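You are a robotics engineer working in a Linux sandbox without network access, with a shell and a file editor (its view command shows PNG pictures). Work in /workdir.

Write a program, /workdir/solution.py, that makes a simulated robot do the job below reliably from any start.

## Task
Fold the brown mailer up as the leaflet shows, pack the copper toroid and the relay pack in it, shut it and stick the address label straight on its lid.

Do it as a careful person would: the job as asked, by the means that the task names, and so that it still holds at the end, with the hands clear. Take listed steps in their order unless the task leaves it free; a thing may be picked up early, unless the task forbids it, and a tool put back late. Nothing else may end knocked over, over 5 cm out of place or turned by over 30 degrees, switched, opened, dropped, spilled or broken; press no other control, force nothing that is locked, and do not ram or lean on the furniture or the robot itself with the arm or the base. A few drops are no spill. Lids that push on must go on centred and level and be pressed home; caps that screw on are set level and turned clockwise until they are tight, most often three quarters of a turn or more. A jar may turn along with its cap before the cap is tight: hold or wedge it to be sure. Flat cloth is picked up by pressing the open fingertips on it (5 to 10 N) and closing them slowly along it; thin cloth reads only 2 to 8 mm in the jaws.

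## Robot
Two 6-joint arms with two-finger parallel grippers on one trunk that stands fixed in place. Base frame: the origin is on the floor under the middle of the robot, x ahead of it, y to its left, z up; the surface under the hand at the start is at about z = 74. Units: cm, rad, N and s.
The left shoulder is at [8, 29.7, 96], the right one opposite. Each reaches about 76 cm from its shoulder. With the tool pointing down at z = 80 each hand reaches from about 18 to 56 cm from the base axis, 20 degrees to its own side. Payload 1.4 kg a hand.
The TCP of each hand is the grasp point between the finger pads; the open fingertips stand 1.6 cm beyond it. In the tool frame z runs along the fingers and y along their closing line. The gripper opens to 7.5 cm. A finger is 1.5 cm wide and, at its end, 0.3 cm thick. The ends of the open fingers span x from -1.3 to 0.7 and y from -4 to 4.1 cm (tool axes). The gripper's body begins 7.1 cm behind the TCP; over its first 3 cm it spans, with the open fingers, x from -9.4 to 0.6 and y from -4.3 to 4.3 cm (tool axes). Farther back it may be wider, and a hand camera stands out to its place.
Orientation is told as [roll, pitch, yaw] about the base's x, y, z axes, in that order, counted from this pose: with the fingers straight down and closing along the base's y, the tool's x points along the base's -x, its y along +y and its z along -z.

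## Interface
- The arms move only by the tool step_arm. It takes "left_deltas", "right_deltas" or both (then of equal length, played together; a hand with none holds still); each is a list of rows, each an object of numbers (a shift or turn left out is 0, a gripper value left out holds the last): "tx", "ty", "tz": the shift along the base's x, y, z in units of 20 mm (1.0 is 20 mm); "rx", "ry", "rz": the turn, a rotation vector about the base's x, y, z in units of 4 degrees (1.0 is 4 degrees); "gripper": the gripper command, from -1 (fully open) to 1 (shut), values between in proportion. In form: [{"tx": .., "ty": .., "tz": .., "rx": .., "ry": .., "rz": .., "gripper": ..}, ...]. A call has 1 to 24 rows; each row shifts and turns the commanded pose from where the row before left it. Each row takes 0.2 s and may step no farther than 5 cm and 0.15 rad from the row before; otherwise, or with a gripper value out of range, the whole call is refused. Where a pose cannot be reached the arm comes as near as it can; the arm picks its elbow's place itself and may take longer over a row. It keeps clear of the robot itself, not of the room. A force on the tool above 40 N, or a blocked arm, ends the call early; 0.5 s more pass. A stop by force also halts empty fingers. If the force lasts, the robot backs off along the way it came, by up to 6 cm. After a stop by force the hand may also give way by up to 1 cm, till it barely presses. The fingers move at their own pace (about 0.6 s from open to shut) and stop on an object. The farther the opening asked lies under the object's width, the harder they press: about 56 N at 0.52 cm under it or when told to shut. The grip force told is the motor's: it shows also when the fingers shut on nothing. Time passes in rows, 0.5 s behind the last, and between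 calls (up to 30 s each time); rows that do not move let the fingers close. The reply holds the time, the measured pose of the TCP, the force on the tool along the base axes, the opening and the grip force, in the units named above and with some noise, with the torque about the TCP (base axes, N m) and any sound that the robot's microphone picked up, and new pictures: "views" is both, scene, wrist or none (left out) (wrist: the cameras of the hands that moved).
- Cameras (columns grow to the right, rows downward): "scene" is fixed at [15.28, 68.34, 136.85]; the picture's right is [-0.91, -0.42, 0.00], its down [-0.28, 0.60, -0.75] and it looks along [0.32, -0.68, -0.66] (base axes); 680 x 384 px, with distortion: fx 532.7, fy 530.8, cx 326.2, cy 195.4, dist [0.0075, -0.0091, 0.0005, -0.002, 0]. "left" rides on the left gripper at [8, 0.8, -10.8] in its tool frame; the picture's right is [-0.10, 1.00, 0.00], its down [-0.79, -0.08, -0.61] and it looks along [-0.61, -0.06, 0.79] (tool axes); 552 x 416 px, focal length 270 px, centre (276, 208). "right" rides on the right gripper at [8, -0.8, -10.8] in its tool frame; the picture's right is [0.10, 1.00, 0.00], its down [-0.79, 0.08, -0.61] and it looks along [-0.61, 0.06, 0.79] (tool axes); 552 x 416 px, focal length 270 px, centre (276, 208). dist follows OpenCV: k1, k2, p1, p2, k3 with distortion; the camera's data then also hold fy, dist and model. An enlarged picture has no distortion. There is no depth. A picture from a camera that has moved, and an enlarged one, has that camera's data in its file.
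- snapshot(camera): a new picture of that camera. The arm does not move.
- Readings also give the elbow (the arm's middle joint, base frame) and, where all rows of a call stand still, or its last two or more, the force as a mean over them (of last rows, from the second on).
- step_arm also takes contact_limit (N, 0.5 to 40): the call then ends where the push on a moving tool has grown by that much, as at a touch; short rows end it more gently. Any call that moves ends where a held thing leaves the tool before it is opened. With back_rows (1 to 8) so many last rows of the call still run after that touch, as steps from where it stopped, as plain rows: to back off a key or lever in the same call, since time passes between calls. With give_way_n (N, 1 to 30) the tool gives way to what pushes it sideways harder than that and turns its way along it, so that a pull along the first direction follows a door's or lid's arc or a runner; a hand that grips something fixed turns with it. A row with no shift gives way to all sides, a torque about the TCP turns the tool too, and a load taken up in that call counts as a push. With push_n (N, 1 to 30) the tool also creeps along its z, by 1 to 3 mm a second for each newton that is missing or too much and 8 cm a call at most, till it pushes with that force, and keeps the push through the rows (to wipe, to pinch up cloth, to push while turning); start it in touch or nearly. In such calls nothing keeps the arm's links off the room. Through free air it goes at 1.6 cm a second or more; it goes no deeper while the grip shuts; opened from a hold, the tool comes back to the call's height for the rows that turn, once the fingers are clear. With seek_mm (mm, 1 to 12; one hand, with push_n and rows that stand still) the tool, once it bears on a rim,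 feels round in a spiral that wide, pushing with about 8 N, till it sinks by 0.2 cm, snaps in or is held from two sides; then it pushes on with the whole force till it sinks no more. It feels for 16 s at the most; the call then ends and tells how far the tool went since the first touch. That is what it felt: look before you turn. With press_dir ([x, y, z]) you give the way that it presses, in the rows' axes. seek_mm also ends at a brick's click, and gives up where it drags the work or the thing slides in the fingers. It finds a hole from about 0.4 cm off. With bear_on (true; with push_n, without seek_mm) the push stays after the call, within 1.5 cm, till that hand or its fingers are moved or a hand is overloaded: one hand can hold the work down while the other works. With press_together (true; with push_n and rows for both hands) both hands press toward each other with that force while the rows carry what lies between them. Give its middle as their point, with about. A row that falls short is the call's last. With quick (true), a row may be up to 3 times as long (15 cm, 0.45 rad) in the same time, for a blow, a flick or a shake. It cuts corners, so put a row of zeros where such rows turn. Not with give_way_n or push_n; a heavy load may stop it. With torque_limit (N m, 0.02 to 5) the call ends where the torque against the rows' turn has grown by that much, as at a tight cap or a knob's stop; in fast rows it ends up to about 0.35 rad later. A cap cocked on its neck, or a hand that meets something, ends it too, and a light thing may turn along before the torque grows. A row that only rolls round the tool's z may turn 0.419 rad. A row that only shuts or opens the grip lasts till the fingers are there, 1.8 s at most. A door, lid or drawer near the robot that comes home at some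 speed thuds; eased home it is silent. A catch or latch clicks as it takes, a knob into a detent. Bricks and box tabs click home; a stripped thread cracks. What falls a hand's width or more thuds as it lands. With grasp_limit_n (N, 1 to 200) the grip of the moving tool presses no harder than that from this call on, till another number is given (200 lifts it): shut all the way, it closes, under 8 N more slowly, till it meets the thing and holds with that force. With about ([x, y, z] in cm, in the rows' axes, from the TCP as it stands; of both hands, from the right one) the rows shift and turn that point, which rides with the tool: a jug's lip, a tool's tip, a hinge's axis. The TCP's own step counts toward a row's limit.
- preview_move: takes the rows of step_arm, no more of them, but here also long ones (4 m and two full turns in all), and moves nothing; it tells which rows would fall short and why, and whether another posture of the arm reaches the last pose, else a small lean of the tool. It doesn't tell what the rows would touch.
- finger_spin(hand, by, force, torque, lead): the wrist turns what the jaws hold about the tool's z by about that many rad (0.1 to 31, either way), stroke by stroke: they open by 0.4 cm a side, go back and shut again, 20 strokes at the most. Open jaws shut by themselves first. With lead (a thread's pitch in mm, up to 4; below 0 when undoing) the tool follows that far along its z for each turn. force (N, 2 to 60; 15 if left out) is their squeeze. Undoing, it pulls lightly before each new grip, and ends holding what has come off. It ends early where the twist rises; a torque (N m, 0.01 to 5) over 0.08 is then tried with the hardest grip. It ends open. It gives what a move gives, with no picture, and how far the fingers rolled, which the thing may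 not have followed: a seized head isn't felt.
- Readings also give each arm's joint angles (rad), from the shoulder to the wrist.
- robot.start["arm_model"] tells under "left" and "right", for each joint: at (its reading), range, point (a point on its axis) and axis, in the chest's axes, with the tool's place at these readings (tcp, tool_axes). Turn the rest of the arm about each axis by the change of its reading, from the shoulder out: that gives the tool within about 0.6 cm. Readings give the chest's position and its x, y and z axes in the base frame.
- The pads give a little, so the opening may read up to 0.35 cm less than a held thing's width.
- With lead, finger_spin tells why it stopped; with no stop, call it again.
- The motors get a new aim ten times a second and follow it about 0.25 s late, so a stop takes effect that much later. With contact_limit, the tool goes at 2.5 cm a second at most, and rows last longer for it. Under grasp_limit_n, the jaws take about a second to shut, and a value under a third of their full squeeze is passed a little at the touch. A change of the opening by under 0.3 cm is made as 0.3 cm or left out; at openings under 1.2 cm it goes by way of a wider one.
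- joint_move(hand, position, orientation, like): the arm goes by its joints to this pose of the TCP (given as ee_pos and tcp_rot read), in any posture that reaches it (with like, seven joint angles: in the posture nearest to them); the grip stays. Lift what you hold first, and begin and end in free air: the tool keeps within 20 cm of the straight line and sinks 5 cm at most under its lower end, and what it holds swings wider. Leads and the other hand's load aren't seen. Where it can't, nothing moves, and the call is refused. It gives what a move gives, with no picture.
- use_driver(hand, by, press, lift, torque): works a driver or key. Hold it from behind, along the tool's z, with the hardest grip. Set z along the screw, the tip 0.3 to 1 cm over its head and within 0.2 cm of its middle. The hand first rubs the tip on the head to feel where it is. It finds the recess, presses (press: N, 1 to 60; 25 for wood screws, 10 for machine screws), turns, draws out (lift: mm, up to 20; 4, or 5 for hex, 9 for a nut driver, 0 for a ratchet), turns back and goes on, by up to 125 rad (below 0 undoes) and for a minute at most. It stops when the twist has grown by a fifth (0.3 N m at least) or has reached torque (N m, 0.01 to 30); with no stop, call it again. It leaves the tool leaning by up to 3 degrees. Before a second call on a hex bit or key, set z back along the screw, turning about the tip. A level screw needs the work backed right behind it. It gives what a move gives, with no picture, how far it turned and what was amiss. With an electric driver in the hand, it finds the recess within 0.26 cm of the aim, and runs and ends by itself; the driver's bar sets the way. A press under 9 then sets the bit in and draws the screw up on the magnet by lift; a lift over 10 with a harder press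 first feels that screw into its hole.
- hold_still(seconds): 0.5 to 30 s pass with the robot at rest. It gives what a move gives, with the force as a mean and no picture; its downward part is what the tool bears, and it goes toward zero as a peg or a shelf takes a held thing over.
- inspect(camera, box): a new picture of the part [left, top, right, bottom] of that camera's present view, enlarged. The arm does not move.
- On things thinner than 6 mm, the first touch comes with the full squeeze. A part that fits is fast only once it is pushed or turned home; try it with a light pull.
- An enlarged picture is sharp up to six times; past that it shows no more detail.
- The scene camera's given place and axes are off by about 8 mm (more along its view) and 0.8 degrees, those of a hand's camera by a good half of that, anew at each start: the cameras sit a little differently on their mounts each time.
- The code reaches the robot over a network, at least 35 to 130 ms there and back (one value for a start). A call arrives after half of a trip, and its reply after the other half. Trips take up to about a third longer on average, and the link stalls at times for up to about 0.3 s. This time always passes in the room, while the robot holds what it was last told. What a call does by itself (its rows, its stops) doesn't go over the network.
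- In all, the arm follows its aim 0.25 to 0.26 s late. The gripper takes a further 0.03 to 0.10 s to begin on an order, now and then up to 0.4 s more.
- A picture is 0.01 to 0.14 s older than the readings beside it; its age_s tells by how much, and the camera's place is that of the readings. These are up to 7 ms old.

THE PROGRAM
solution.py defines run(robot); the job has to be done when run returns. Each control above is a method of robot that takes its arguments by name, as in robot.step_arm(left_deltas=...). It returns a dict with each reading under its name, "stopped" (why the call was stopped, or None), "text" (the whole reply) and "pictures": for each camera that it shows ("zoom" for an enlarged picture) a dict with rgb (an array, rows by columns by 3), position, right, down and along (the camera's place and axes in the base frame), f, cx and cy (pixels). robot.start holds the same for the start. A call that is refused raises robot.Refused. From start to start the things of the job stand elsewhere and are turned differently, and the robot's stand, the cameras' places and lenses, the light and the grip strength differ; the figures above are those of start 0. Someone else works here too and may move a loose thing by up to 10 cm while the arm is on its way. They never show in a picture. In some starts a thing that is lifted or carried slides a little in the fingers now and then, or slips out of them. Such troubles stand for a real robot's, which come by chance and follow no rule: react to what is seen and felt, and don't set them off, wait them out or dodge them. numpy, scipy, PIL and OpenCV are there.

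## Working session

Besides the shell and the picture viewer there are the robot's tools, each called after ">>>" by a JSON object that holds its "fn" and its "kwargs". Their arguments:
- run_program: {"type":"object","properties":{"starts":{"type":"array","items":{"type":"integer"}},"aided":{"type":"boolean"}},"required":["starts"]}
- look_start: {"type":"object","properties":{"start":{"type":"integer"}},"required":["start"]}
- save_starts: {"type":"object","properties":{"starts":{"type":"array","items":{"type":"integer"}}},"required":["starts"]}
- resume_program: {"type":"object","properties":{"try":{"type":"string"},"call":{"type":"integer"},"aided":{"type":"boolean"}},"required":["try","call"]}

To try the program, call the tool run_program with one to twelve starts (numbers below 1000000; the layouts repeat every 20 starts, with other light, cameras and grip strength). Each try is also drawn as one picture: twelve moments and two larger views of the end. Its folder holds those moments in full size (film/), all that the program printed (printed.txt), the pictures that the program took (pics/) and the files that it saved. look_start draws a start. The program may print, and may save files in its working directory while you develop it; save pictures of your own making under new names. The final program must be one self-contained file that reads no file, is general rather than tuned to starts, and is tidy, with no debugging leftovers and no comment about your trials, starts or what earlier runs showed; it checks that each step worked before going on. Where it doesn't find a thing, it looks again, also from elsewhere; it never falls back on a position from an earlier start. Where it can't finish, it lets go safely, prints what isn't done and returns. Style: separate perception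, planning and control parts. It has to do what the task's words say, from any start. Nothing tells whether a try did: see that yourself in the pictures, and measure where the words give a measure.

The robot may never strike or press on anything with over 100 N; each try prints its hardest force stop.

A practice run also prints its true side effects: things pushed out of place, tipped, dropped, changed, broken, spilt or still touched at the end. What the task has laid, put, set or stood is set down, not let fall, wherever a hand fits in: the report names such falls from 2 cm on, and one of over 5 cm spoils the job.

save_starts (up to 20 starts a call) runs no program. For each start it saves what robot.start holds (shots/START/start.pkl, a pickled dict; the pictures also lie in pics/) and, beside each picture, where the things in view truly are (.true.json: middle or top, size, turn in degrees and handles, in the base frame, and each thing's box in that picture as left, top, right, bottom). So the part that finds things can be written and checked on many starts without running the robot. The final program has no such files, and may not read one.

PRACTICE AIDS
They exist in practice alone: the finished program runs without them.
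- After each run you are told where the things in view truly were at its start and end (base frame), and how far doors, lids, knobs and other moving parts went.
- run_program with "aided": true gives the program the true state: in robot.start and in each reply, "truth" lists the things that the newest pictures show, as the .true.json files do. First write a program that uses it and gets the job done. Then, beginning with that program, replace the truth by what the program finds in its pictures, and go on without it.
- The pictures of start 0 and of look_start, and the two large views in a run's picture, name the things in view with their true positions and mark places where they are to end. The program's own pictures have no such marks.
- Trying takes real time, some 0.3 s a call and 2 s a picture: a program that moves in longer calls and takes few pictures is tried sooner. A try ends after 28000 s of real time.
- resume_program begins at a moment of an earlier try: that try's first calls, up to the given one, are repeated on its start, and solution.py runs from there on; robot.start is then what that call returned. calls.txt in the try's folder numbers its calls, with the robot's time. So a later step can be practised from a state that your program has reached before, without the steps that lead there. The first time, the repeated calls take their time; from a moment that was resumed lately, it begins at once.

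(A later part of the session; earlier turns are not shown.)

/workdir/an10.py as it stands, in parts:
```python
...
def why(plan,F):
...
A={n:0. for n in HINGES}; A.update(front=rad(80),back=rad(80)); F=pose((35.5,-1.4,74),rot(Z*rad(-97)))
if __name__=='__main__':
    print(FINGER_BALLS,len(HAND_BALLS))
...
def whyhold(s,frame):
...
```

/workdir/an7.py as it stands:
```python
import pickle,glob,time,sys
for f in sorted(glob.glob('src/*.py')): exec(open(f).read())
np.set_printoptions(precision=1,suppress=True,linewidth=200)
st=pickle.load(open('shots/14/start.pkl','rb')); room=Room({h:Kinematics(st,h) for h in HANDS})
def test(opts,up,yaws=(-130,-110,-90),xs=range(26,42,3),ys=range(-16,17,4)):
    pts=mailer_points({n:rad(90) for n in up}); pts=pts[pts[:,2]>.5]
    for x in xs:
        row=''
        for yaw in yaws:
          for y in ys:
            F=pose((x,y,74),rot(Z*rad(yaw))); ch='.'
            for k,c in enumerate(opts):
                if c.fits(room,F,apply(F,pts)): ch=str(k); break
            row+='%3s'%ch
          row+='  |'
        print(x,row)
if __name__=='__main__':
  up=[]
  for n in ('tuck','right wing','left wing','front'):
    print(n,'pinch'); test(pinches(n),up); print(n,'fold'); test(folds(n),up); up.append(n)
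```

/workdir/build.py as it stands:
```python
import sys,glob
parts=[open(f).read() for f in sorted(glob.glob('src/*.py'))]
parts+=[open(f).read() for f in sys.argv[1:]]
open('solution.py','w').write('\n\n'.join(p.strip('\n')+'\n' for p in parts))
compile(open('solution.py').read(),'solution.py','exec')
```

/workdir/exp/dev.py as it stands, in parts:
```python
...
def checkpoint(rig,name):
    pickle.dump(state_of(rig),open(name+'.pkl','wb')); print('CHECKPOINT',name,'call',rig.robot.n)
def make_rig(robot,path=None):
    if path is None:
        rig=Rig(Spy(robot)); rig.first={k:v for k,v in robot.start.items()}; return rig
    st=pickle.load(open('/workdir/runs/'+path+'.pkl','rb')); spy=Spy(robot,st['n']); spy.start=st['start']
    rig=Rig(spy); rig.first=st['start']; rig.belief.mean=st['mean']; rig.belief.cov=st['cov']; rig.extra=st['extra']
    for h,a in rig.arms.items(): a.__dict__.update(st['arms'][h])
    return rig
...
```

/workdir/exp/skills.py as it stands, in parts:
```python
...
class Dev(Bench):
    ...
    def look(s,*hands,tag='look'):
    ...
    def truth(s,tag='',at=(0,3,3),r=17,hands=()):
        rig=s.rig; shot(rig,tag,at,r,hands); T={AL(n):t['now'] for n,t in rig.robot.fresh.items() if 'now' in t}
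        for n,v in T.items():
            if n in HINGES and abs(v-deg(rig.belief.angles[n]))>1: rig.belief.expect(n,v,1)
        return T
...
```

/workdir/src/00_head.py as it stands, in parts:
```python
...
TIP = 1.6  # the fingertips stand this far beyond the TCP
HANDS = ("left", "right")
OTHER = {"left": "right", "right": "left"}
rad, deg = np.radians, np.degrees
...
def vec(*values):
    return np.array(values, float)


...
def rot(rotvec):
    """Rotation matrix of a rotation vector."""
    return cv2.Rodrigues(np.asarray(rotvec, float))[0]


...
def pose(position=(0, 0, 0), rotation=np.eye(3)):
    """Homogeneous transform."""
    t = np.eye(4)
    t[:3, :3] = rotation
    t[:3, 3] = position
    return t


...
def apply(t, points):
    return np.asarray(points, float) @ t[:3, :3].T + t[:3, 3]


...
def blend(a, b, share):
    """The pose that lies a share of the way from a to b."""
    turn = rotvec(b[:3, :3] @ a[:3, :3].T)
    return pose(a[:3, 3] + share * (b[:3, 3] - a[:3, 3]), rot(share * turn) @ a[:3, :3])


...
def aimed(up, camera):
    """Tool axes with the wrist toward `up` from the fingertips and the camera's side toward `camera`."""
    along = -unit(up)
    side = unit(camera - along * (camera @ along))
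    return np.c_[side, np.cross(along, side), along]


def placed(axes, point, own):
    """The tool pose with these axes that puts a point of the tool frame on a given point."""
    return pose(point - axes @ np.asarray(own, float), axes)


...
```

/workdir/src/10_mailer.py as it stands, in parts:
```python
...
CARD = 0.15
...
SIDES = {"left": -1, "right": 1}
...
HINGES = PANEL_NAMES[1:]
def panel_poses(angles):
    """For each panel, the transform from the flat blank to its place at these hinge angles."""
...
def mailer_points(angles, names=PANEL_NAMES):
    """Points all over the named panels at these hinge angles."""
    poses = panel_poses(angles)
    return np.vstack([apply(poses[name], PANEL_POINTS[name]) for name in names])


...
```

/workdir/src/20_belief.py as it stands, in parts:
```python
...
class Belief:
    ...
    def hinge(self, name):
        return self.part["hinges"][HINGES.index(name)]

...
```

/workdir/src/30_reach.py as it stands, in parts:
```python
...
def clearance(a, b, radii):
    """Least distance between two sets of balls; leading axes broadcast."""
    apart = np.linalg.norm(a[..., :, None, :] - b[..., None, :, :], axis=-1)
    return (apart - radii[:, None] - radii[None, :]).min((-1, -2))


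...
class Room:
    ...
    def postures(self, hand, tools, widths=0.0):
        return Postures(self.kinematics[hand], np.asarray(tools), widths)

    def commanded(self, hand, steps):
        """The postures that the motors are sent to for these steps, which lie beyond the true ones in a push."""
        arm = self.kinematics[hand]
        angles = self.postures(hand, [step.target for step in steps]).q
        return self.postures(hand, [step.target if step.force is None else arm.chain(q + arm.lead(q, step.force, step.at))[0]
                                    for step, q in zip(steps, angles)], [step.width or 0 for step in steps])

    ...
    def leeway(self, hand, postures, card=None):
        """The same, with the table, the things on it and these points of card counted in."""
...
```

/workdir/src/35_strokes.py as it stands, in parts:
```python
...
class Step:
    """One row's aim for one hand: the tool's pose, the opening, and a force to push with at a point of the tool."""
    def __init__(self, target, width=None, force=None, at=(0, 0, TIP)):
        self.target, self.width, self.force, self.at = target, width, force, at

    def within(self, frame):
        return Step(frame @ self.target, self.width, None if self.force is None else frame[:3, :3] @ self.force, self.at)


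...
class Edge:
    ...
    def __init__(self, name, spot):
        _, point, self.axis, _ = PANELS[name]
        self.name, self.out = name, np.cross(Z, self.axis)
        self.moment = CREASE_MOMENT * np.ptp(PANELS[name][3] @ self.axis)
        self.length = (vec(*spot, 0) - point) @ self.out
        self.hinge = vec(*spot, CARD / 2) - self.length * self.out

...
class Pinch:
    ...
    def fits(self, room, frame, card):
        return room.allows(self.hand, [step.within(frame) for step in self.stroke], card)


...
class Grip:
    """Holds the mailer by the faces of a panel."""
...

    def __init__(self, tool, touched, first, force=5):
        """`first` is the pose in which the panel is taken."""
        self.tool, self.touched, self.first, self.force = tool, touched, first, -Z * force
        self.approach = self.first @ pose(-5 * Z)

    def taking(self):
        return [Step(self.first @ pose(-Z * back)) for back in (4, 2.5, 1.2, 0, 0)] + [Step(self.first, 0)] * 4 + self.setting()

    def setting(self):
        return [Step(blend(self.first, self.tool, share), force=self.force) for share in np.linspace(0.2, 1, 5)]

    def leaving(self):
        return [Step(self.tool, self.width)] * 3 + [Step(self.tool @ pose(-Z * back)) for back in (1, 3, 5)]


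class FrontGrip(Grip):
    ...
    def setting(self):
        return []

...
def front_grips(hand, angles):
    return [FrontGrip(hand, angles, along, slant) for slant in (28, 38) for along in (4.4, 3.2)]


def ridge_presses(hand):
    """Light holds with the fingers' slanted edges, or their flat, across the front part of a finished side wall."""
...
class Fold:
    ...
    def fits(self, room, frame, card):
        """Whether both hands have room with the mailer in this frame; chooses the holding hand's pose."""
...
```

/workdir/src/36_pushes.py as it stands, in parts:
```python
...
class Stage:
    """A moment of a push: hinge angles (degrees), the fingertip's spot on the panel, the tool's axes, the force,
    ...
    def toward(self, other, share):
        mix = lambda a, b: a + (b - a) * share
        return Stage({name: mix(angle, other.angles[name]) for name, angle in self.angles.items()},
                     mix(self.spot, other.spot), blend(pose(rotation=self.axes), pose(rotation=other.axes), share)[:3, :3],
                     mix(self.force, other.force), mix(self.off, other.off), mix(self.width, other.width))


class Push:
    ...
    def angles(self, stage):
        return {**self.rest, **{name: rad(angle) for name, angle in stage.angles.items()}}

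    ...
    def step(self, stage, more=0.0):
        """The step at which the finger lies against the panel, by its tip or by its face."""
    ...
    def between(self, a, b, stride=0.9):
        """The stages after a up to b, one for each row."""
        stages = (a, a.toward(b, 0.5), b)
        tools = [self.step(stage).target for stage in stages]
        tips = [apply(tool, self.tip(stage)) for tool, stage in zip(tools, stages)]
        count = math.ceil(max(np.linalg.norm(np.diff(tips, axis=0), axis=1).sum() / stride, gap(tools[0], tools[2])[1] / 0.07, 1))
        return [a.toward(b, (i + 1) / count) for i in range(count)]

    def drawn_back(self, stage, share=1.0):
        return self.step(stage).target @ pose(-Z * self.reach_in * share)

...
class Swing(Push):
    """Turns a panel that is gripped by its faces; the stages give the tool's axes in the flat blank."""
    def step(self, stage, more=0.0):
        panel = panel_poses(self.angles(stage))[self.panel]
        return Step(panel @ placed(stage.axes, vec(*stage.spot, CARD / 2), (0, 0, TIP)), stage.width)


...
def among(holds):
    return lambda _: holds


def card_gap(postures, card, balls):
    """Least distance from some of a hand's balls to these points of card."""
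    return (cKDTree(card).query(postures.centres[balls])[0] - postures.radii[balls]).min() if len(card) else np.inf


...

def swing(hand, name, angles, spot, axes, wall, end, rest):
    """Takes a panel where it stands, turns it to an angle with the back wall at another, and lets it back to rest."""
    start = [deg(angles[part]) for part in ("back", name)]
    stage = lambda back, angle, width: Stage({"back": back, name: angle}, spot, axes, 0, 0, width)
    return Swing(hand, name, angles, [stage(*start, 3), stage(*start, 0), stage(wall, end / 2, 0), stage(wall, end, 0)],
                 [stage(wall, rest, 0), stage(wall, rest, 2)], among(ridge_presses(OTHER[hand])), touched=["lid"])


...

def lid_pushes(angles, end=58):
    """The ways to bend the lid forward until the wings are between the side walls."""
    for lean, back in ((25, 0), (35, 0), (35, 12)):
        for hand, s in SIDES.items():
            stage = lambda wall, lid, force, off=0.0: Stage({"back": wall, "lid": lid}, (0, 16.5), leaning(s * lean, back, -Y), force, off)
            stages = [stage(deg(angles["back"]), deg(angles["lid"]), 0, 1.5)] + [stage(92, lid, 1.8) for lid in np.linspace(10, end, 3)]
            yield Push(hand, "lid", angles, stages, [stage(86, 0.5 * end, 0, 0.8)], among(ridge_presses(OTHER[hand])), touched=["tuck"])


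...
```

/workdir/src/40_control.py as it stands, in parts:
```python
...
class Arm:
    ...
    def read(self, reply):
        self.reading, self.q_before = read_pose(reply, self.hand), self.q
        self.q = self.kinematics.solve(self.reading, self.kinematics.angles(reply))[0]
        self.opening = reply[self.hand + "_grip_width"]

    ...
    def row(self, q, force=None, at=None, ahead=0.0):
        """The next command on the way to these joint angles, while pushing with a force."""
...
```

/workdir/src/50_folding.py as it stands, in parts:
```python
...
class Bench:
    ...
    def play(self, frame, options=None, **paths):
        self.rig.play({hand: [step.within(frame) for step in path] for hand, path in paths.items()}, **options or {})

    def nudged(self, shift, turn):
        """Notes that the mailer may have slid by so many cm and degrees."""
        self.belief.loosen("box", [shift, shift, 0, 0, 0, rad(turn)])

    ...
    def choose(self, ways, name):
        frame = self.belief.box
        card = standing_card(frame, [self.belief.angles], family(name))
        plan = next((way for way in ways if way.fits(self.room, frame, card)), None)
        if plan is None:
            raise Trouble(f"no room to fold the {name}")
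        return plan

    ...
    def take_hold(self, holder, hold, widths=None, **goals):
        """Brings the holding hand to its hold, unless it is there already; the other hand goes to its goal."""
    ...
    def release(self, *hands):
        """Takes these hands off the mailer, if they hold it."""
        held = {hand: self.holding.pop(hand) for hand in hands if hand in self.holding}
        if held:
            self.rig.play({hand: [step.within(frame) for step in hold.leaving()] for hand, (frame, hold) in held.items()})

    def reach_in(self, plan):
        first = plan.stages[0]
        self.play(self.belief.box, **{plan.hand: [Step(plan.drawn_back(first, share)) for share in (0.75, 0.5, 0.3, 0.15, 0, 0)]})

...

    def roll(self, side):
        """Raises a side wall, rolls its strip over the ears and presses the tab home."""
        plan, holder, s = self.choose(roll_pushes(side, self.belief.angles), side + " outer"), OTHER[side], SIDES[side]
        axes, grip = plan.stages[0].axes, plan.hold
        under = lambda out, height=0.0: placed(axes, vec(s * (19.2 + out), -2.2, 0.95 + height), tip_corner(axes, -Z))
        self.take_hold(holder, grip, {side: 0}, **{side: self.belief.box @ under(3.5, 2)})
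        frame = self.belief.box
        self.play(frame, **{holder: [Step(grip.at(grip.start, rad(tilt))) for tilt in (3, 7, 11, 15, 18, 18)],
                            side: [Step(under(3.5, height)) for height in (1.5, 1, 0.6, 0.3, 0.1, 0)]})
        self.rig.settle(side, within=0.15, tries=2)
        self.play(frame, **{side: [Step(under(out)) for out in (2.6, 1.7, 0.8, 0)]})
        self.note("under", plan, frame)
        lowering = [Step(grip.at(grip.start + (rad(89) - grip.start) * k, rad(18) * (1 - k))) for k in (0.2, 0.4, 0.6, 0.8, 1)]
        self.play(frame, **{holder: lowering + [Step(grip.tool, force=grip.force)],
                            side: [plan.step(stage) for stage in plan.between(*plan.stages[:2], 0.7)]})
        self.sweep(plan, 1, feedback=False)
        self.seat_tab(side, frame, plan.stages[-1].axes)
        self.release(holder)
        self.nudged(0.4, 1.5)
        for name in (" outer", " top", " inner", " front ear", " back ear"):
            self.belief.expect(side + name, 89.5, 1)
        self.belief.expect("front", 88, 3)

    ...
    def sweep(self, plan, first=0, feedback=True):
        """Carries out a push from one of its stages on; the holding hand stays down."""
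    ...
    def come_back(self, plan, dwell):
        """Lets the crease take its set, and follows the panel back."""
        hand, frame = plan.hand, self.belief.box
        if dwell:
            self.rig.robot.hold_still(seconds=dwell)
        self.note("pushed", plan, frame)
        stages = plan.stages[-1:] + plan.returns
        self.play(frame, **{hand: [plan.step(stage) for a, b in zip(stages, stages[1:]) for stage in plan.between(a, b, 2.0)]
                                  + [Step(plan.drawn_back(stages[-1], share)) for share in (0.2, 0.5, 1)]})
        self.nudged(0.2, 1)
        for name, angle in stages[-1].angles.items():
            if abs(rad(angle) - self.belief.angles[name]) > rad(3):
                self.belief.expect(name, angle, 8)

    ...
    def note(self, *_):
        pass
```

```bash
cd /workdir
cat > an17.py <<'E'
from an10 import *
A.update(front=rad(88),back=rad(65)); A.update({n:rad(89) for n in HINGES if any(k in n for k in ('ear','outer','top','inner'))})
def face(name,spot,axes,ang): return panel_poses(ang)[name]@placed(axes,vec(*spot,CARD/2),(0,0,TIP))
def tuckgrips(hand,A,wall):
    s=SIDES[hand]
    return [Grip(face('tuck',(s*u,21.3),ax,{**A,'back':rad(wall)}),('tuck',),face('tuck',(s*u,21.3),ax,A),0) for u in (4.8,) for sl in (55,65,75,85) for ax in [aimed(Y+s*X*math.tan(rad(sl)),s*X)]]
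def sw(side,A,slant,wall,end,spot=(11.8,15.3)):
    s=SIDES[side]; p=swing(side,side+' wing',A,(spot[0]*s,spot[1]),aimed(Y+s*X*math.tan(rad(slant)),s*X),wall,end,90); p.holds=among(tuckgrips(OTHER[side],A,wall)); return p
def m(ways,F): return ''.join(str(p.holds(F).index(p.hold)) if p.fits(room,F,None) else '.' for p in ways)
if __name__=='__main__':
  for x in (40,36,32):
    F=pose((x,-.8,74),rot(Z*rad(-90)))
    for wall in (88,78,68):
        print(x,wall,[m([sw('left',A,sl,wall,end) for sl in (30,35,40,46)],F) for end in (120,135,145,155)])
  F=pose((40,-.8,74),rot(Z*rad(-90)))
  for sl in (35,40):
    p=sw('left',A,sl,88,145); why(p,F); whyhold(p,F)
E
python3 an17.py
```

```text
40 88 ['....', '....', '....', '....']
40 78 ['....', '....', '....', '....']
40 68 ['....', '....', '....', '....']
36 88 ['....', '....', '....', '....']
36 78 ['....', '....', '....', '....']
36 68 ['....', '....', '....', '....']
32 88 ['.110', '.2..', '....', '....']
32 78 ['.110', '.2..', '....', '....']
32 68 ['.010', '.22.', '....', '....']
left margin -33.0 lee -6.6 cmd -6.6 [3.9, 3.6, 3.4, 3.2, 2.9, 2.1, 0.4] ('tuck', 14) fits False
     hold q [ 17.  29.  92.  38.  38. -62.] lee [ 7.2 -6.6] (2.4, 'lid', 1) arm -2.2
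     hold q [ 14.  28.  99.  27.  28. -59.] lee [ 5.2 -6.6] (2.4, 'lid', 1) arm -0.5
     hold q [ 11.  29. 107.   9.  18. -51.] lee [ 3.3 -1.9] (2.3, 'lid', 1) arm 1.2
     hold q [ 10.  32. 118. -32.  11. -26.] lee [1.7 0.5] (2.2, 'lid', 1) arm 2.3
left margin -33.0 lee -6.6 cmd -6.6 [4.3, 4.1, 3.9, 3.8, 3.6, 2.8, 0.8] ('tuck', 14) fits False
     hold q [ 17.  29.  92.  38.  38. -62.] lee [ 7.2 -6.6] (2.4, 'lid', 1) arm -4.0
     hold q [ 14.  28.  99.  27.  28. -59.] lee [ 5.2 -6.6] (2.4, 'lid', 1) arm -2.3
     hold q [ 11.  29. 107.   9.  18. -51.] lee [ 3.3 -1.9] (2.3, 'lid', 1) arm -0.5
     hold q [ 10.  32. 118. -32.  11. -26.] lee [1.7 0.5] (2.2, 'lid', 1) arm 1.0
```

```bash
cd /workdir && cat > an18.py <<'E'
from an17 import *
for w0 in (80,88):
  A['back']=rad(w0)
  for x in (40,38,36,34):
    F=pose((x,-.8,74),rot(Z*rad(-90)))
    for wall in (90,80):
        print(w0,x,wall,[m([sw('left',A,sl,wall,end) for sl in (30,35,40,46)],F) for end in (120,135,145,155)])
A['back']=rad(80)
F=pose((36,-.8,74),rot(Z*rad(-90)))
for sl in (30,35,40):
    p=sw('left',A,sl,88,145); why(p,F); whyhold(p,F)
E
python3 an18.py
```

```text
80 40 90 ['0110', '1233', '.3..', '....']
80 40 80 ['0010', '1223', '....', '....']
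80 38 90 ['0110', '123.', '.3..', '....']
80 38 80 ['0010', '1233', '....', '....']
80 36 90 ['0110', '123.', '.3..', '....']
80 36 80 ['0110', '1233', '.3..', '....']
80 34 90 ['0110', '223.', '.3..', '....']
80 34 80 ['0110', '1233', '.3..', '....']
88 40 90 ['0110', '1233', '.3..', '....']
88 40 80 ['0010', '1223', '....', '....']
88 38 90 ['0110', '123.', '.3..', '....']
88 38 80 ['0010', '1233', '....', '....']
88 36 90 ['0110', '123.', '.3..', '....']
88 36 80 ['0110', '1233', '.3..', '....']
88 34 90 ['0110', '223.', '.3..', '....']
88 34 80 ['0110', '1233', '.3..', '....']
left margin 16.0 lee 3.2 cmd 3.2 [3.3, 2.9, 2.7, 2.5, 2.2, 1.4, 0.0] ('tuck', 14) fits False
     hold q [ 19.  20. 104.  32.  38. -59.] lee [7.3 5.4] (2.1, 'lid', 1) arm -1.0
     hold q [ 15.  20. 111.  20.  29. -57.] lee [5.3 4.5] (2.0, 'lid', 1) arm 0.9
     hold q [ 13.  21. 119.   2.  19. -48.] lee [3.4 2.6] (2.0, 'lid', 1) arm 2.5
     hold q [ 11.  26. 129. -40.  12. -23.] lee [1.9 0.6] (1.9, 'lid', 1) arm 2.9
left margin 13.0 lee 2.6 cmd 2.6 [3.9, 3.6, 3.4, 3.2, 2.9, 2.1, 0.4] ('tuck', 14) fits True
     hold q [ 19.  20. 104.  32.  38. -59.] lee [7.3 5.4] (2.1, 'lid', 1) arm -2.6
     hold q [ 15.  20. 111.  20.  29. -57.] lee [5.3 4.5] (2.0, 'lid', 1) arm -0.9
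     hold q [ 13.  21. 119.   2.  19. -48.] lee [3.4 2.6] (2.0, 'lid', 1) arm 0.8
     hold q [ 11.  26. 129. -40.  12. -23.] lee [1.9 0.6] (1.9, 'lid', 1) arm 2.3
left margin 10.0 lee 1.9 cmd 1.9 [4.3, 4.1, 3.9, 3.8, 3.6, 2.8, 0.8] ('tuck', 14) fits False
     hold q [ 19.  20. 104.  32.  38. -59.] lee [7.3 5.4] (2.1, 'lid', 1) arm -4.2
     hold q [ 15.  20. 111.  20.  29. -57.] lee [5.3 4.5] (2.0, 'lid', 1) arm -2.5
     hold q [ 13.  21. 119.   2.  19. -48.] lee [3.4 2.6] (2.0, 'lid', 1) arm -0.9
     hold q [ 11.  26. 129. -40.  12. -23.] lee [1.9 0.6] (1.9, 'lid', 1) arm 0.7
```

```bash
cd /workdir && cat > an18.py <<'E'
from an17 import *
def tg(hand,A,wall,u,v,sl):
    s=SIDES[hand]; ax=aimed(Y+s*X*math.tan(rad(sl)),s*X)
    return Grip(face('tuck',(s*u,v),ax,{**A,'back':rad(wall)}),('tuck',),face('tuck',(s*u,v),ax,A),0)
print('holder alone: leeway at tool, first, approach')
for w0 in (60,66,80):
  A['back']=rad(w0)
  for x in (40,38,36):
    F=pose((x,-.8,74),rot(Z*rad(-90))); row=[]
    for sl in (60,70,78,85):
        h=tg('right',A,88,5.3,21.0,sl); P=room.postures('right',F@np.array([h.tool,h.first,h.first@pose(-3*Z)]),3)
        row.append(room.leeway('right',P).round(1))
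    print(w0,x,*row)
A['back']=rad(88)
for x in (40,36):
  F=pose((x,-.8,74),rot(Z*rad(-90)))
  for end in (145,152,160):
    for spot in ((11.8,15.3),(11.5,15.6)):
      for sl in (35,40,46):
        p=sw('left',A,sl,88,end,spot); st=[p.step(a.toward(b,k)) for a,b in zip(p.stages,p.stages[1:]) for k in (.5,1)]
        W=room.commanded('left',[s.within(F) for s in st]); r=[]
        for hs in (70,78,85):
            h=tg('right',A,88,5.3,21.0,hs); P=room.postures('right',F@h.tool,0); r.append(clearance(P.centres,W.centres,W.radii).min())
        P=room.postures('left',F@st[-1].target,0); c=apply(F,mailer_points(p.angles(p.stages[-1]),['tuck','lid']))
        print(x,end,spot,sl,'lee %.1f'%room.leeway('left',W).min(),'arm',np.array(r),'card %.1f'%card_gap(P,c,slice(None)))
E
python3 an18.py
```

```text
holder alone: leeway at tool, first, approach
60 40 [ 6.1 -6.6 -6.6] [ 4.2 -6.6 -6.6] [ 2.7  1.4 -2.7] [1.6 0.9 0.5]
60 38 [ 6.2 -6.6 -6.6] [ 4.2 -0.5 -4.1] [2.7 1.7 1. ] [1.7 0.9 0.5]
60 36 [ 6.2 -2.1 -6.6] [4.3 2.4 0.3] [2.8 1.7 1.7] [1.8 0.9 0.5]
66 40 [ 6.1 -4.8 -6.6] [ 4.2  1.1 -1.2] [2.7 1.9 1.8] [1.6 1.  0.6]
66 38 [ 6.2  0.1 -2.1] [4.2 3.3 1.8] [2.7 1.9 1.8] [1.7 1.  0.6]
66 36 [6.2 2.7 1.2] [4.3 3.3 3.3] [2.8 1.9 1.8] [1.8 1.1 0.6]
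80 40 [6.1 5.7 5.6] [4.2 3.8 3.6] [2.7 2.4 2.1] [1.6 1.4 0.8]
80 38 [6.2 5.7 5.6] [4.2 3.8 3.6] [2.7 2.4 2.1] [1.7 1.4 0.8]
80 36 [6.2 5.7 5.6] [4.3 3.9 3.6] [2.8 2.5 2.1] [1.8 1.5 0.8]
40 145 (11.8, 15.3) 35 lee 2.3 arm [0.9 2.2 3.2] card 0.4
40 145 (11.8, 15.3) 40 lee 1.8 arm [-0.4  0.8  1.9] card 0.8
40 145 (11.8, 15.3) 46 lee 1.0 arm [-1.6 -0.2  0.6] card 1.3
40 145 (11.5, 15.6) 35 lee 2.3 arm [1.2 2.6 3.6] card 0.2
40 145 (11.5, 15.6) 40 lee 1.8 arm [-0.1  1.2  2.2] card 0.6
40 145 (11.5, 15.6) 46 lee 1.0 arm [-1.3 -0.1  0.8] card 1.1
40 152 (11.8, 15.3) 35 lee 0.5 arm [0.  1.4 2.4] card 0.0
40 152 (11.8, 15.3) 40 lee -0.4 arm [-1.6 -0.3  0.8] card 0.1
40 152 (11.8, 15.3) 46 lee -1.7 arm [-2.7 -1.8 -0.9] card 0.2
40 152 (11.5, 15.6) 35 lee 0.5 arm [0.5 1.8 2.9] card -0.1
40 152 (11.5, 15.6) 40 lee -0.4 arm [-1.2  0.1  1.2] card 0.2
40 152 (11.5, 15.6) 46 lee -1.7 arm [-2.6 -1.6 -0.6] card 0.2
40 160 (11.8, 15.3) 35 lee -2.7 arm [-0.6  0.8  1.7] card -0.9
40 160 (11.8, 15.3) 40 lee -6.6 arm [-2.1 -0.9  0.1] card -0.7
40 160 (11.8, 15.3) 46 lee -6.6 arm [-3.8 -3.1 -2.2] card -0.5
40 160 (11.5, 15.6) 35 lee -2.6 arm [-0.2  1.2  2.2] card -0.7
40 160 (11.5, 15.6) 40 lee -6.6 arm [-1.8 -0.5  0.5] card -0.5
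40 160 (11.5, 15.6) 46 lee -6.6 arm [-3.5 -2.7 -1.7] card -0.5
36 145 (11.8, 15.3) 35 lee 2.6 arm [0.6 1.9 2.9] card 0.4
36 145 (11.8, 15.3) 40 lee 1.9 arm [-0.6  0.6  1.6] card 0.8
36 145 (11.8, 15.3) 46 lee 1.0 arm [-1.8 -0.3  0.5] card 1.3
36 145 (11.5, 15.6) 35 lee 2.7 arm [0.9 2.3 3.3] card 0.2
36 145 (11.5, 15.6) 40 lee 2.0 arm [-0.3  0.9  2. ] card 0.6
36 145 (11.5, 15.6) 46 lee 1.1 arm [-1.6 -0.1  0.7] card 1.1
36 152 (11.8, 15.3) 35 lee 1.1 arm [-0.3  1.1  2.1] card 0.0
36 152 (11.8, 15.3) 40 lee 0.4 arm [-1.8 -0.5  0.5] card 0.1
36 152 (11.8, 15.3) 46 lee -0.7 arm [-2.5 -1.8 -1. ] card 0.2
36 152 (11.5, 15.6) 35 lee 1.2 arm [0.1 1.5 2.5] card -0.1
36 152 (11.5, 15.6) 40 lee 0.5 arm [-1.5 -0.1  0.9] card 0.2
36 152 (11.5, 15.6) 46 lee -0.6 arm [-2.5 -1.6 -0.8] card 0.2
36 160 (11.8, 15.3) 35 lee -0.5 arm [-0.8  0.5  1.5] card -0.9
36 160 (11.8, 15.3) 40 lee -1.5 arm [-2.4 -1.2 -0.3] card -0.7
36 160 (11.8, 15.3) 46 lee -3.2 arm [-3.9 -3.3 -2.4] card -0.5
36 160 (11.5, 15.6) 35 lee -0.5 arm [-0.4  0.9  1.9] card -0.7
36 160 (11.5, 15.6) 40 lee -1.5 arm [-2.1 -0.8  0.2] card -0.5
36 160 (11.5, 15.6) 46 lee -3.2 arm [-3.8 -2.9 -2. ] card -0.5
```

```bash
cd /workdir && cat > an18.py <<'E'
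from an17 import *
A['back']=rad(88); A['left wing']=A['right wing']=rad(88)
for x in (40,36):
  F=pose((x,-.8,74),rot(Z*rad(-90)))
  for wall in (88,75,65):
    for sl in (60,70,78,85,92):
        s=1;p=swing('right','tuck',A,(5.3*s,21),aimed(Y*math.cos(rad(sl))+s*X*math.sin(rad(sl)),s*X-Y*.3),wall,108,60)
        stg=[p.stages[0]]+[a.toward(b,k) for a,b in zip(p.stages[1:],p.stages[2:]) for k in (.5,1)]
        st=[p.step(a) for a in stg]
        W=room.commanded('right',[s.within(F) for s in st]); r=[]
        for h in front_grips('left',A)[::2]+ridge_presses('left')[::3]:
            P=room.postures('left',F@h.tool,0); r.append(clearance(P.centres,W.centres,W.radii).min())
        c=min(card_gap(room.postures('right',F@q.target,0),apply(F,mailer_points(p.angles(a),['lid','right wing'])),slice(None)) for q,a in zip(st,stg))
        print(x,wall,sl,'lee',room.leeway('right',W),'arm',np.array(r),'card %.1f'%c,deg(W.q[:,3:]).round()[[0,-1]].ravel())
E
python3 an18.py
```

```text
40 88 60 lee [ 6.1  7.7  5.8 -1.1 -8.1] arm [ 6.3  8.4 14.8 15.4] card 0.0 [  33.   33.  -62. -129.   52.  -98.]
40 88 70 lee [ 4.2  5.3  6.2 -0.9 -6.9] arm [ 6.5  8.5 15.  15.6] card -0.2 [  20.   23.  -58. -122.   37.  -98.]
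40 88 78 lee [ 2.7  3.5  4.3 -0.6 -5.5] arm [ 6.6  8.6 15.1 15.7] card 0.1 [   3.   15.  -49. -116.   25.  -99.]
40 88 85 lee [ 1.6  2.1  2.6 -0.5 -3.9] arm [ 6.6  8.7 15.2 15.8] card 0.1 [ -30.   10.  -28. -107.   16. -101.]
40 88 92 lee [-0.3 -1.2 -1.7 -1.5 -0.6] arm [ 6.7  8.8 15.2 15.9] card 0.2 [ -90.    8.   16.  -91.    8. -110.]
40 75 60 lee [ 6.1  7.2  8.2  4.3 -4.1] arm [ 7.1  8.9 15.3 16.3] card 0.0 [  33.   33.  -62. -108.   51.  -91.]
40 75 70 lee [ 4.2  5.   5.7  3.8 -3.2] arm [ 7.2  9.  15.4 16.8] card -0.2 [  20.   23.  -58. -104.   36.  -91.]
40 75 78 lee [ 2.7  3.3  3.8  3.4 -2.3] arm [ 7.2  9.1 15.4 16.9] card 0.1 [  3.  15. -49. -99.  24. -92.]
40 75 85 lee [ 1.6  1.9  2.2  2.5 -1.3] arm [ 7.2  9.1 15.5 17. ] card 0.1 [-30.  10. -28. -95.  15. -92.]
40 75 92 lee [-0.3 -0.7 -0.9 -0.8  0. ] arm [ 7.2  9.1 15.6 17.1] card 0.2 [-90.   8.  16. -88.   7. -94.]
40 65 60 lee [ 6.1  6.9  7.5  7.9 -0.8] arm [ 7.1  8.9 15.3 17. ] card 0.0 [ 33.  33. -62. -92.  49. -87.]
40 65 70 lee [ 4.2  4.7  5.2  6.  -0.2] arm [ 7.2  9.  15.4 17.6] card -0.2 [ 20.  23. -58. -89.  34. -87.]
40 65 78 lee [2.7 3.1 3.4 4.  0.3] arm [ 7.2  9.1 15.4 17.6] card 0.1 [  3.  15. -49. -87.  23. -87.]
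40 65 85 lee [1.6 1.8 2.  2.3 0.6] arm [ 7.2  9.1 15.5 17.5] card 0.1 [-30.  10. -28. -85.  14. -85.]
40 65 92 lee [-0.3 -0.3 -0.3 -0.5  0.2] arm [ 7.2  9.1 15.6 17.5] card 0.2 [-90.   8.  16. -87.   6. -81.]
36 88 60 lee [  6.2   8.    4.   -2.9 -10.1] arm [ 6.3  8.4 14.8 15.4] card 0.0 [  27.   33.  -59. -139.   56.  -99.]
36 88 70 lee [ 4.3  5.6  4.3 -2.7 -8.8] arm [ 6.5  8.5 15.  15.6] card -0.2 [  13.   23.  -55. -132.   39.  -98.]
36 88 78 lee [ 2.8  3.8  4.5 -2.3 -7.4] arm [ 6.6  8.6 15.1 15.7] card 0.1 [  -5.   16.  -46. -125.   27.  -99.]
36 88 85 lee [ 1.8  2.4  2.3 -2.2 -5.6] arm [ 6.6  8.7 15.2 15.8] card 0.1 [ -38.   11.  -25. -116.   18. -102.]
36 88 92 lee [-1.3 -2.2 -2.8 -3.  -2.5] arm [ 6.7  8.8 15.2 15.9] card 0.2 [ -95.    9.   14. -100.    9. -110.]
36 75 60 lee [ 6.2  7.4  7.2  3.  -5.9] arm [ 7.1  8.9 15.3 16.3] card 0.0 [  27.   33.  -59. -118.   54.  -92.]
36 75 70 lee [ 4.3  5.2  6.   2.4 -5. ] arm [ 7.2  9.  15.4 16.8] card -0.2 [  13.   23.  -55. -113.   38.  -91.]
36 75 78 lee [ 2.8  3.5  4.   1.9 -4. ] arm [ 7.2  9.1 15.4 16.9] card 0.1 [  -5.   16.  -46. -108.   26.  -92.]
36 75 85 lee [ 1.8  2.1  2.4  1.  -2.9] arm [ 7.2  9.1 15.5 17. ] card 0.1 [ -38.   11.  -25. -103.   16.  -92.]
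36 75 92 lee [-1.3 -1.7 -1.9 -2.1 -1.6] arm [ 7.2  9.1 15.6 17.1] card 0.2 [-95.   9.  14. -96.   8. -94.]
36 65 60 lee [ 6.2  7.1  7.8  6.  -2.4] arm [ 7.1  8.9 15.3 17. ] card 0.0 [  27.   33.  -59. -100.   52.  -87.]
36 65 70 lee [ 4.3  4.9  5.4  5.8 -1.9] arm [ 7.2  9.  15.4 17.6] card -0.2 [ 13.  23. -55. -97.  36. -87.]
36 65 78 lee [ 2.8  3.2  3.6  4.2 -1.4] arm [ 7.2  9.1 15.4 17.6] card 0.1 [ -5.  16. -46. -95.  25. -86.]
36 65 85 lee [ 1.8  2.   2.1  2.5 -1. ] arm [ 7.2  9.1 15.5 17.5] card 0.1 [-38.  11. -25. -93.  16. -85.]
36 65 92 lee [-1.3 -1.3 -1.4 -1.7 -1.3] arm [ 7.2  9.1 15.6 17.5] card 0.2 [-95.   9.  14. -94.   7. -81.]
```

```bash
cd /workdir && python3 - <<'E'
import re
p='src/36_pushes.py'; s=open(p).read()
a=s.index('def swing(hand'); b=s.index('def lid_pushes')
s=s[:a]+'''def across(side, slant):
    """Tool axes for gripping a panel by its faces, with the wrist toward the blank's back and so far to one side."""
    return aimed(Y * math.cos(rad(slant)) + SIDES[side] * X * math.sin(rad(slant)), SIDES[side] * X - Y)


def tuck_grips(hand, angles, wall):
    """Holds on the flat tuck's side edge, which set the back wall at an angle."""
    flats = [placed(across(hand, slant), vec(5.3 * SIDES[hand], 21, CARD / 2), (0, 0, TIP)) for slant in (78, 85)]
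    poses = [panel_poses(state)["tuck"] for state in ({**angles, "back": rad(wall), "lid": 0}, angles)]
    return [Grip(poses[0] @ flat, ("tuck",), poses[1] @ flat, 2) for flat in flats]


def swing(hand, name, angles, spot, axes, course, holds):
    """Grips a panel and takes it through a course of angles for the back wall and itself; the last is its rest."""
    stage = lambda state, width=0: Stage(dict(zip(("back", name), state)), spot, axes, 0, 0, width)
    return Swing(hand, name, angles, [stage(course[0], 3)] + [stage(state) for state in course[:-1]],
                 [stage(course[-1]), stage(course[-1], 2)], among(holds), touched=["lid", "tuck", hand + " wing"])


def wing_swings(side, angles):
    """The ways to crease a wing while the other hand holds the open lid."""
    name = side + " wing"
    for end in (150, 144, 138):
        course = [(88, angle) for angle in (deg(angles[name]), 75, end, 92)]
        for slant in (35, 32):
            yield swing(side, name, {**angles, "lid": 0}, (11.7 * SIDES[side], 15.3), across(side, slant), course,
                        tuck_grips(OTHER[side], angles, 88))


def tuck_swings(angles):
    """The ways to crease the tuck while the lid stands open."""
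    for end, wall in ((108, 65), (108, 57), (100, 57), (92, 57)):
        course = [(deg(angles["back"]), deg(angles["tuck"])), (wall + 8, 50), (wall, end), (wall + 10, 0.6 * end)]
        for slant in (78, 70):
            for hand, s in SIDES.items():
                yield swing(hand, "tuck", angles, (5.1 * s, 21.1), across(hand, slant), course,
                            front_grips(OTHER[hand], angles) + ridge_presses(OTHER[hand]))


'''+s[b:]
open(p,'w').write(s)
p='src/50_folding.py'; s=open(p).read()
s=s.replace('''    def roll(self, side):''','''    def swing(self, plan, dwell):
        """Creases a panel by gripping it and turning it about its hinge."""
        hand, (first, gripped) = plan.hand, plan.stages[:2]
        self.take_hold(OTHER[hand], plan.hold, {hand: first.width}, **{hand: self.belief.box @ plan.drawn_back(first)})
        self.reach_in(plan)
        self.play(self.belief.box, **{hand: [plan.step(gripped)] * 4})
        print("openings", [arm.opening for arm in self.arms.values()])
        self.note("gripped", plan, None)
        self.sweep(plan, 1, feedback=False)
        self.come_back(plan, dwell)
        self.release(OTHER[hand])
        self.nudged(0.5, 2)

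    def roll(self, side):''')
s=s.replace('''        self.play(frame, **{hand: [plan.step(stage) for a, b in zip(stages, stages[1:]) for stage in plan.between(a, b, 2.0)]
                                  + [Step(plan.drawn_back(stages[-1], share)) for share in (0.2, 0.5, 1)]})''','''        self.play(frame, **{hand: [plan.step(stage) for a, b in zip(stages, stages[1:]) for stage in plan.between(a, b, 2.0)]
                                  + [Step(plan.drawn_back(stages[-1], share)) for share in (0, 0.2, 0.5, 1)]})''')
open(p,'w').write(s)
E
cat > an15.py <<'E'
from an10 import *
A.update(front=rad(88),back=rad(65)); A.update({n:rad(89) for n in HINGES if any(k in n for k in ('ear','outer','top','inner'))})
def m(ways,F): return ''.join(str(p.holds(F).index(p.hold)) if p.fits(room,F,None) else '.' for p in ways)
if __name__=='__main__':
 for x,y,yaw in ((42,-.8,-90),(40,-.8,-90),(37,-.8,-90),(34,-.8,-90),(37,5,-90),(37,0,-97)):
  F=pose((x,y,74),rot(Z*rad(yaw))); print('==',x,y,yaw,end=' ')
  B=dict(A)
  for side in HANDS: print(side,m(wing_swings(side,B),F),end=' '); B.update({side+' wing':rad(90),'back':rad(80)})
  print('tuck',m(tuck_swings(B),F))
E
python3 an15.py
```

```text
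== 42 -0.8 -90 left ...... right ..0000 tuck 0000000000000000
== 40 -0.8 -90 left ...... right ..0000 tuck ....000000000000
== 37 -0.8 -90 left ..0000 right ..0000 tuck ....000000000000
== 34 -0.8 -90 left ..0000 right ..0000 tuck ........00000000
== 37 5 -90 left ..0000 right ..0000 tuck ....000000000000
== 37 0 -97 left ..0000 right ..0000 tuck 0...0.0.00000000
```

```bash
cd /workdir && python3 - <<'E'
p='src/35_strokes.py'; s=open(p).read()
s=s.replace('''    def __init__(self, tool, touched, first, force=5):
        """`first` is the pose in which the panel is taken."""
        self.tool, self.touched, self.first, self.force = tool, touched, first, -Z * force
        self.approach = self.first @ pose(-5 * Z)

    def taking(self):
        return [Step(self.first @ pose(-Z * back)) for back in (4, 2.5, 1.2, 0, 0)] + [Step(self.first, 0)] * 4 + self.setting()
''','''    def __init__(self, tool, touched, first, force=5, reach_in=5.0):
        """`first` is the pose in which the panel is taken."""
        self.tool, self.touched, self.first, self.force, self.reach_in = tool, touched, first, -Z * force, reach_in
        self.approach = self.first @ pose(-reach_in * Z)

    def taking(self):
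        return ([Step(blend(self.approach, self.first, share)) for share in (0.2, 0.5, 0.76, 1, 1)]
                + [Step(self.first, 0)] * 4 + self.setting())
''')
s=s.replace('''[Step(self.tool @ pose(-Z * back)) for back in (1, 3, 5)]''','''[Step(self.tool @ pose(-Z * self.reach_in * k)) for k in (0.2, 0.6, 1)]''')
open(p,'w').write(s)
p='src/36_pushes.py'; s=open(p).read()
s=s.replace('''("tuck",), poses[1] @ flat, 2)''','''("tuck",), poses[1] @ flat, 2, 3.6)''')
open(p,'w').write(s)
E
python3 an15.py
cat > exp/e47.py <<'E'
def run(robot):
    rig=make_rig(robot,'081_start14/left_rolled'); b=Dev(rig); A=lambda:rig.belief.angles
    print({k:round(deg(v)) for k,v in A().items()})
    for side in HANDS:
        b.swing(b.choose(wing_swings(side,A()),side+' wing'),25); b.look(*HANDS); checkpoint(rig,side+'_wing')
    b.swing(b.choose(tuck_swings(A()),'tuck'),15); b.look(*HANDS); checkpoint(rig,'tuck'); b.truth('end')
E
python3 build.py exp/dev.py exp/skills.py exp/e47.py
```

```text
== 42 -0.8 -90 left ...... right ..0000 tuck 0000000000000000
== 40 -0.8 -90 left ..0000 right ..0000 tuck ....000000000000
== 37 -0.8 -90 left ..0000 right ..0000 tuck ....000000000000
== 34 -0.8 -90 left ..0000 right ..0000 tuck ........00000000
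== 37 5 -90 left ..0000 right ..0000 tuck ....000000000000
== 37 0 -97 left ..0000 right ..0000 tuck 0...0.0.00000000
```

>>> {"fn": "resume_program", "kwargs": {"try": "081_start14", "call": 289, "aided": true}}

```text
start 14: the program crashed; ended at 446 s after 10 calls; force stops 0; side effects: order flap is still touched; order left dust is still touched; picture: runs/082_start14/film.png
truly, at the start (base frame, cm): brown mailer middle [38.2, 2.4, 74.1], turned -85.0 degrees; copper toroid middle [48.5, 26.3, 74.8], turned 20.0 degrees; brown mailer inside top [38.6, 2.4, 74.3], turned -85.0 degrees; relay pack middle [32.5, 27.2, 74.8], turned -124.0 degrees; address label middle [57.9, -29.0, 81.6], turned -109.0 degrees; brown mailer left wall top middle [36.9, 17.1, 74.1], turned to -0.0 degrees (shut 90.0, open 0.0); brown mailer left inner wall middle [36.7, 20.1, 74.1], turned to -0.0 degrees (shut 90.0, open 0.0); brown mailer left outer wall middle [37.2, 14.0, 74.1], turned to -0.0 degrees (shut 90.0, open 0.0); brown mailer right front ear middle [32.0, -8.7, 74.1], turned to -0.0 degrees (shut 90.0, open 0.0); brown mailer left front ear middle [30.2, 12.1, 74.1], turned to -0.0 degrees (shut 90.0, open 0.0); brown mailer front wall middle [31.0, 1.7, 74.1], turned to 0.0 degrees (shut 90.0, open 0.0); brown mailer left back ear middle [44.5, 13.4, 74.1], turned to 0.0 degrees (shut 90.0, open 0.0); brown mailer right outer wall middle [39.3, -9.2, 74.1], turned to -0.0 degrees (shut 90.0, open 0.0); brown mailer right wall top middle [39.5, -12.4, 74.1], turned to -0.0 degrees (shut 90.0, open 0.0); brown mailer right inner wall middle [39.8, -15.4, 74.1], turned to -0.0 degrees (shut 90.0, open 0.0); brown mailer left lid wing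 middle [51.8, 13.3, 74.1], turned to 0.0 degrees (shut 90.0, open 0.0)
truly, at the end (base frame, cm): brown mailer middle [38.1, -1.0, 74.3], turned -90.0 degrees; copper toroid middle [48.5, 26.3, 74.8], turned 20.0 degrees; brown mailer inside top [38.5, -1.0, 74.4], turned -90.0 degrees; relay pack middle [32.5, 27.2, 74.8], turned -124.0 degrees; address label middle [57.9, -29.0, 81.6], turned -109.0 degrees; brown mailer left lid wing middle [43.2, 5.3, 84.0], turned to 140.8 degrees (shut 90.0, open 0.0); brown mailer lid middle [44.5, -0.8, 84.0], turned to 14.5 degrees (shut 90.0, open 0.0); brown mailer tuck flap middle [44.8, -0.7, 90.9], turned to -1.5 degrees (shut 90.0, open 0.0); brown mailer right lid wing middle [44.5, -10.5, 84.2], turned to -1.4 degrees (shut 90.0, open 0.0); brown mailer left wall top middle [38.2, 7.7, 79.8], turned to 82.1 degrees (shut 90.0, open 0.0); brown mailer left back ear middle [41.6, 7.6, 77.2], turned to 89.2 degrees (shut 90.0, open 0.0); brown mailer back wall middle [43.5, -0.9, 77.0], turned to 73.3 degrees (shut 90.0, open 0.0); brown mailer left inner wall middle [38.2, 7.2, 77.1], turned to 97.1 degrees (shut 90.0, open 0.0); brown mailer left outer wall middle [38.2, 7.9, 77.0], turned to 89.5 degrees (shut 90.0, open 0.0); brown mailer right wall top middle [38.1, -9.4, 80.0], turned to 85.8 degrees (shut 90.0, open 0.0); brown mailer front wall middle [33.6, -0.9, 77.1], turned to 89.4 degrees (shut 90.0, open 0.0)
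truly, parts that move: brown mailer left wall top turns from 90 (shut) to 0 (open) degrees: -0 at the start, -0 to 98.9 on the way, 82.1 at the end; brown mailer left inner wall turns from 90 (shut) to 0 (open) degrees: -0 at the start, -0.1 to 111.9 on the way, 97.1 at the end; brown mailer left outer wall turns from 90 (shut) to 0 (open) degrees: -0 at the start, -0 to 90.5 on the way, 89.5 at the end; brown mailer right front ear turns from 90 (shut) to 0 (open) degrees: -0 at the start, -0 to 90.4 on the way, 89.3 at the end; brown mailer left front ear turns from 90 (shut) to 0 (open) degrees: -0 at the start, -0 to 90.1 on the way, 89.3 at the end; brown mailer front wall turns from 90 (shut) to 0 (open) degrees: 0 at the start, 0 to 90.8 on the way, 89.4 at the end; brown mailer left back ear turns from 90 (shut) to 0 (open) degrees: 0 at the start, 0 to 90.1 on the way, 89.2 at the end; brown mailer right outer wall turns from 90 (shut) to 0 (open) degrees: -0 at the start, -0 to 90.5 on the way, 89.5 at the end
{'front': 89, 'back': 65, 'lid': 0, 'tuck': 2, 'left outer': 89, 'left top': 82, 'left inner': 97, 'left back ear': 90, 'left front ear': 90, 'left wing': 0, 'right outer': 90, 'right top': 86, 'right inner': 94, 'right back ear': 90, 'right front ear': 90, 'right wing': -1}
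1 look n 95 box 39.95 -0.87 -89.8 true [40.1, -0.9, 74.1] -89.0 0 lbe=89/89 lfe=89/89 li=97/97 lo=89/89 lt=82/82 rbe=89/89 rt=85/85 rg=-1/-1 tuck=1/1 t 429.6
openings [0.2, 0.2]
2 gripped [37.7, -1.1, 74.5] -90.0 3 lbe=89 lfe=89 liw=97 llw=0 low=89 lwt=82 lid=14 rbe=89 rlw=-1 rwt=85 tf=3
   at [88, 75] lag [ 0.09  0.53 -0.12] more 0.0 {'lg': 75, 'lid': 18}
   [299] left hand out of reach, approached as far as the arm can: row 18 (row 18: the arm would meet the other arm; short by 0.6 cm and 0.035 rad)
Traceback (most recent call last):
  File "solution.py", line 1808, in run
    b.swing(b.choose(wing_swings(side,A()),side+' wing'),25); b.look(*HANDS); checkpoint(rig,side+'_wing')
    ~~~~~~~^^^^^^^^^^^^^^^^^^^^^^^^^^^^^^^^^^^^^^^^^^^^^^^^^
  File "solution.py", line 1576, in swing
    self.sweep(plan, 1, feedback=False)
    ~~~~~~~~~~^^^^^^^^^^^^^^^^^^^^^^^^^
  File "solution.py", line 1649, in sweep
    self.play(frame, **{hand: path})
    ~~~~~~~~~^^^^^^^^^^^^^^^^^^^^^^^
  File "solution.py", line 1417, in play
    self.rig.play({hand: [step.within(frame) for step in path] for hand, path in paths.items()}, **options or {})
    ~~~~~~~~~~~~~^^^^^^^^^^^^^^^^^^^^^^^^^^^^^^^^^^^^^^^^^^^^^^^^^^^^^^^^^^^^^^^^^^^^^^^^^^^^^^^^^^^^^^^^^^^^^^^^
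  File "solution.py", line 1346, in play
    played = self.send({hand: self.arms[hand].rows([path[min(i, len(path) - 1)] for i in part])
  File "solution.py", line 1329, in send
    raise Trouble("a move fell short")
<run_path>.Trouble: a move fell short
```

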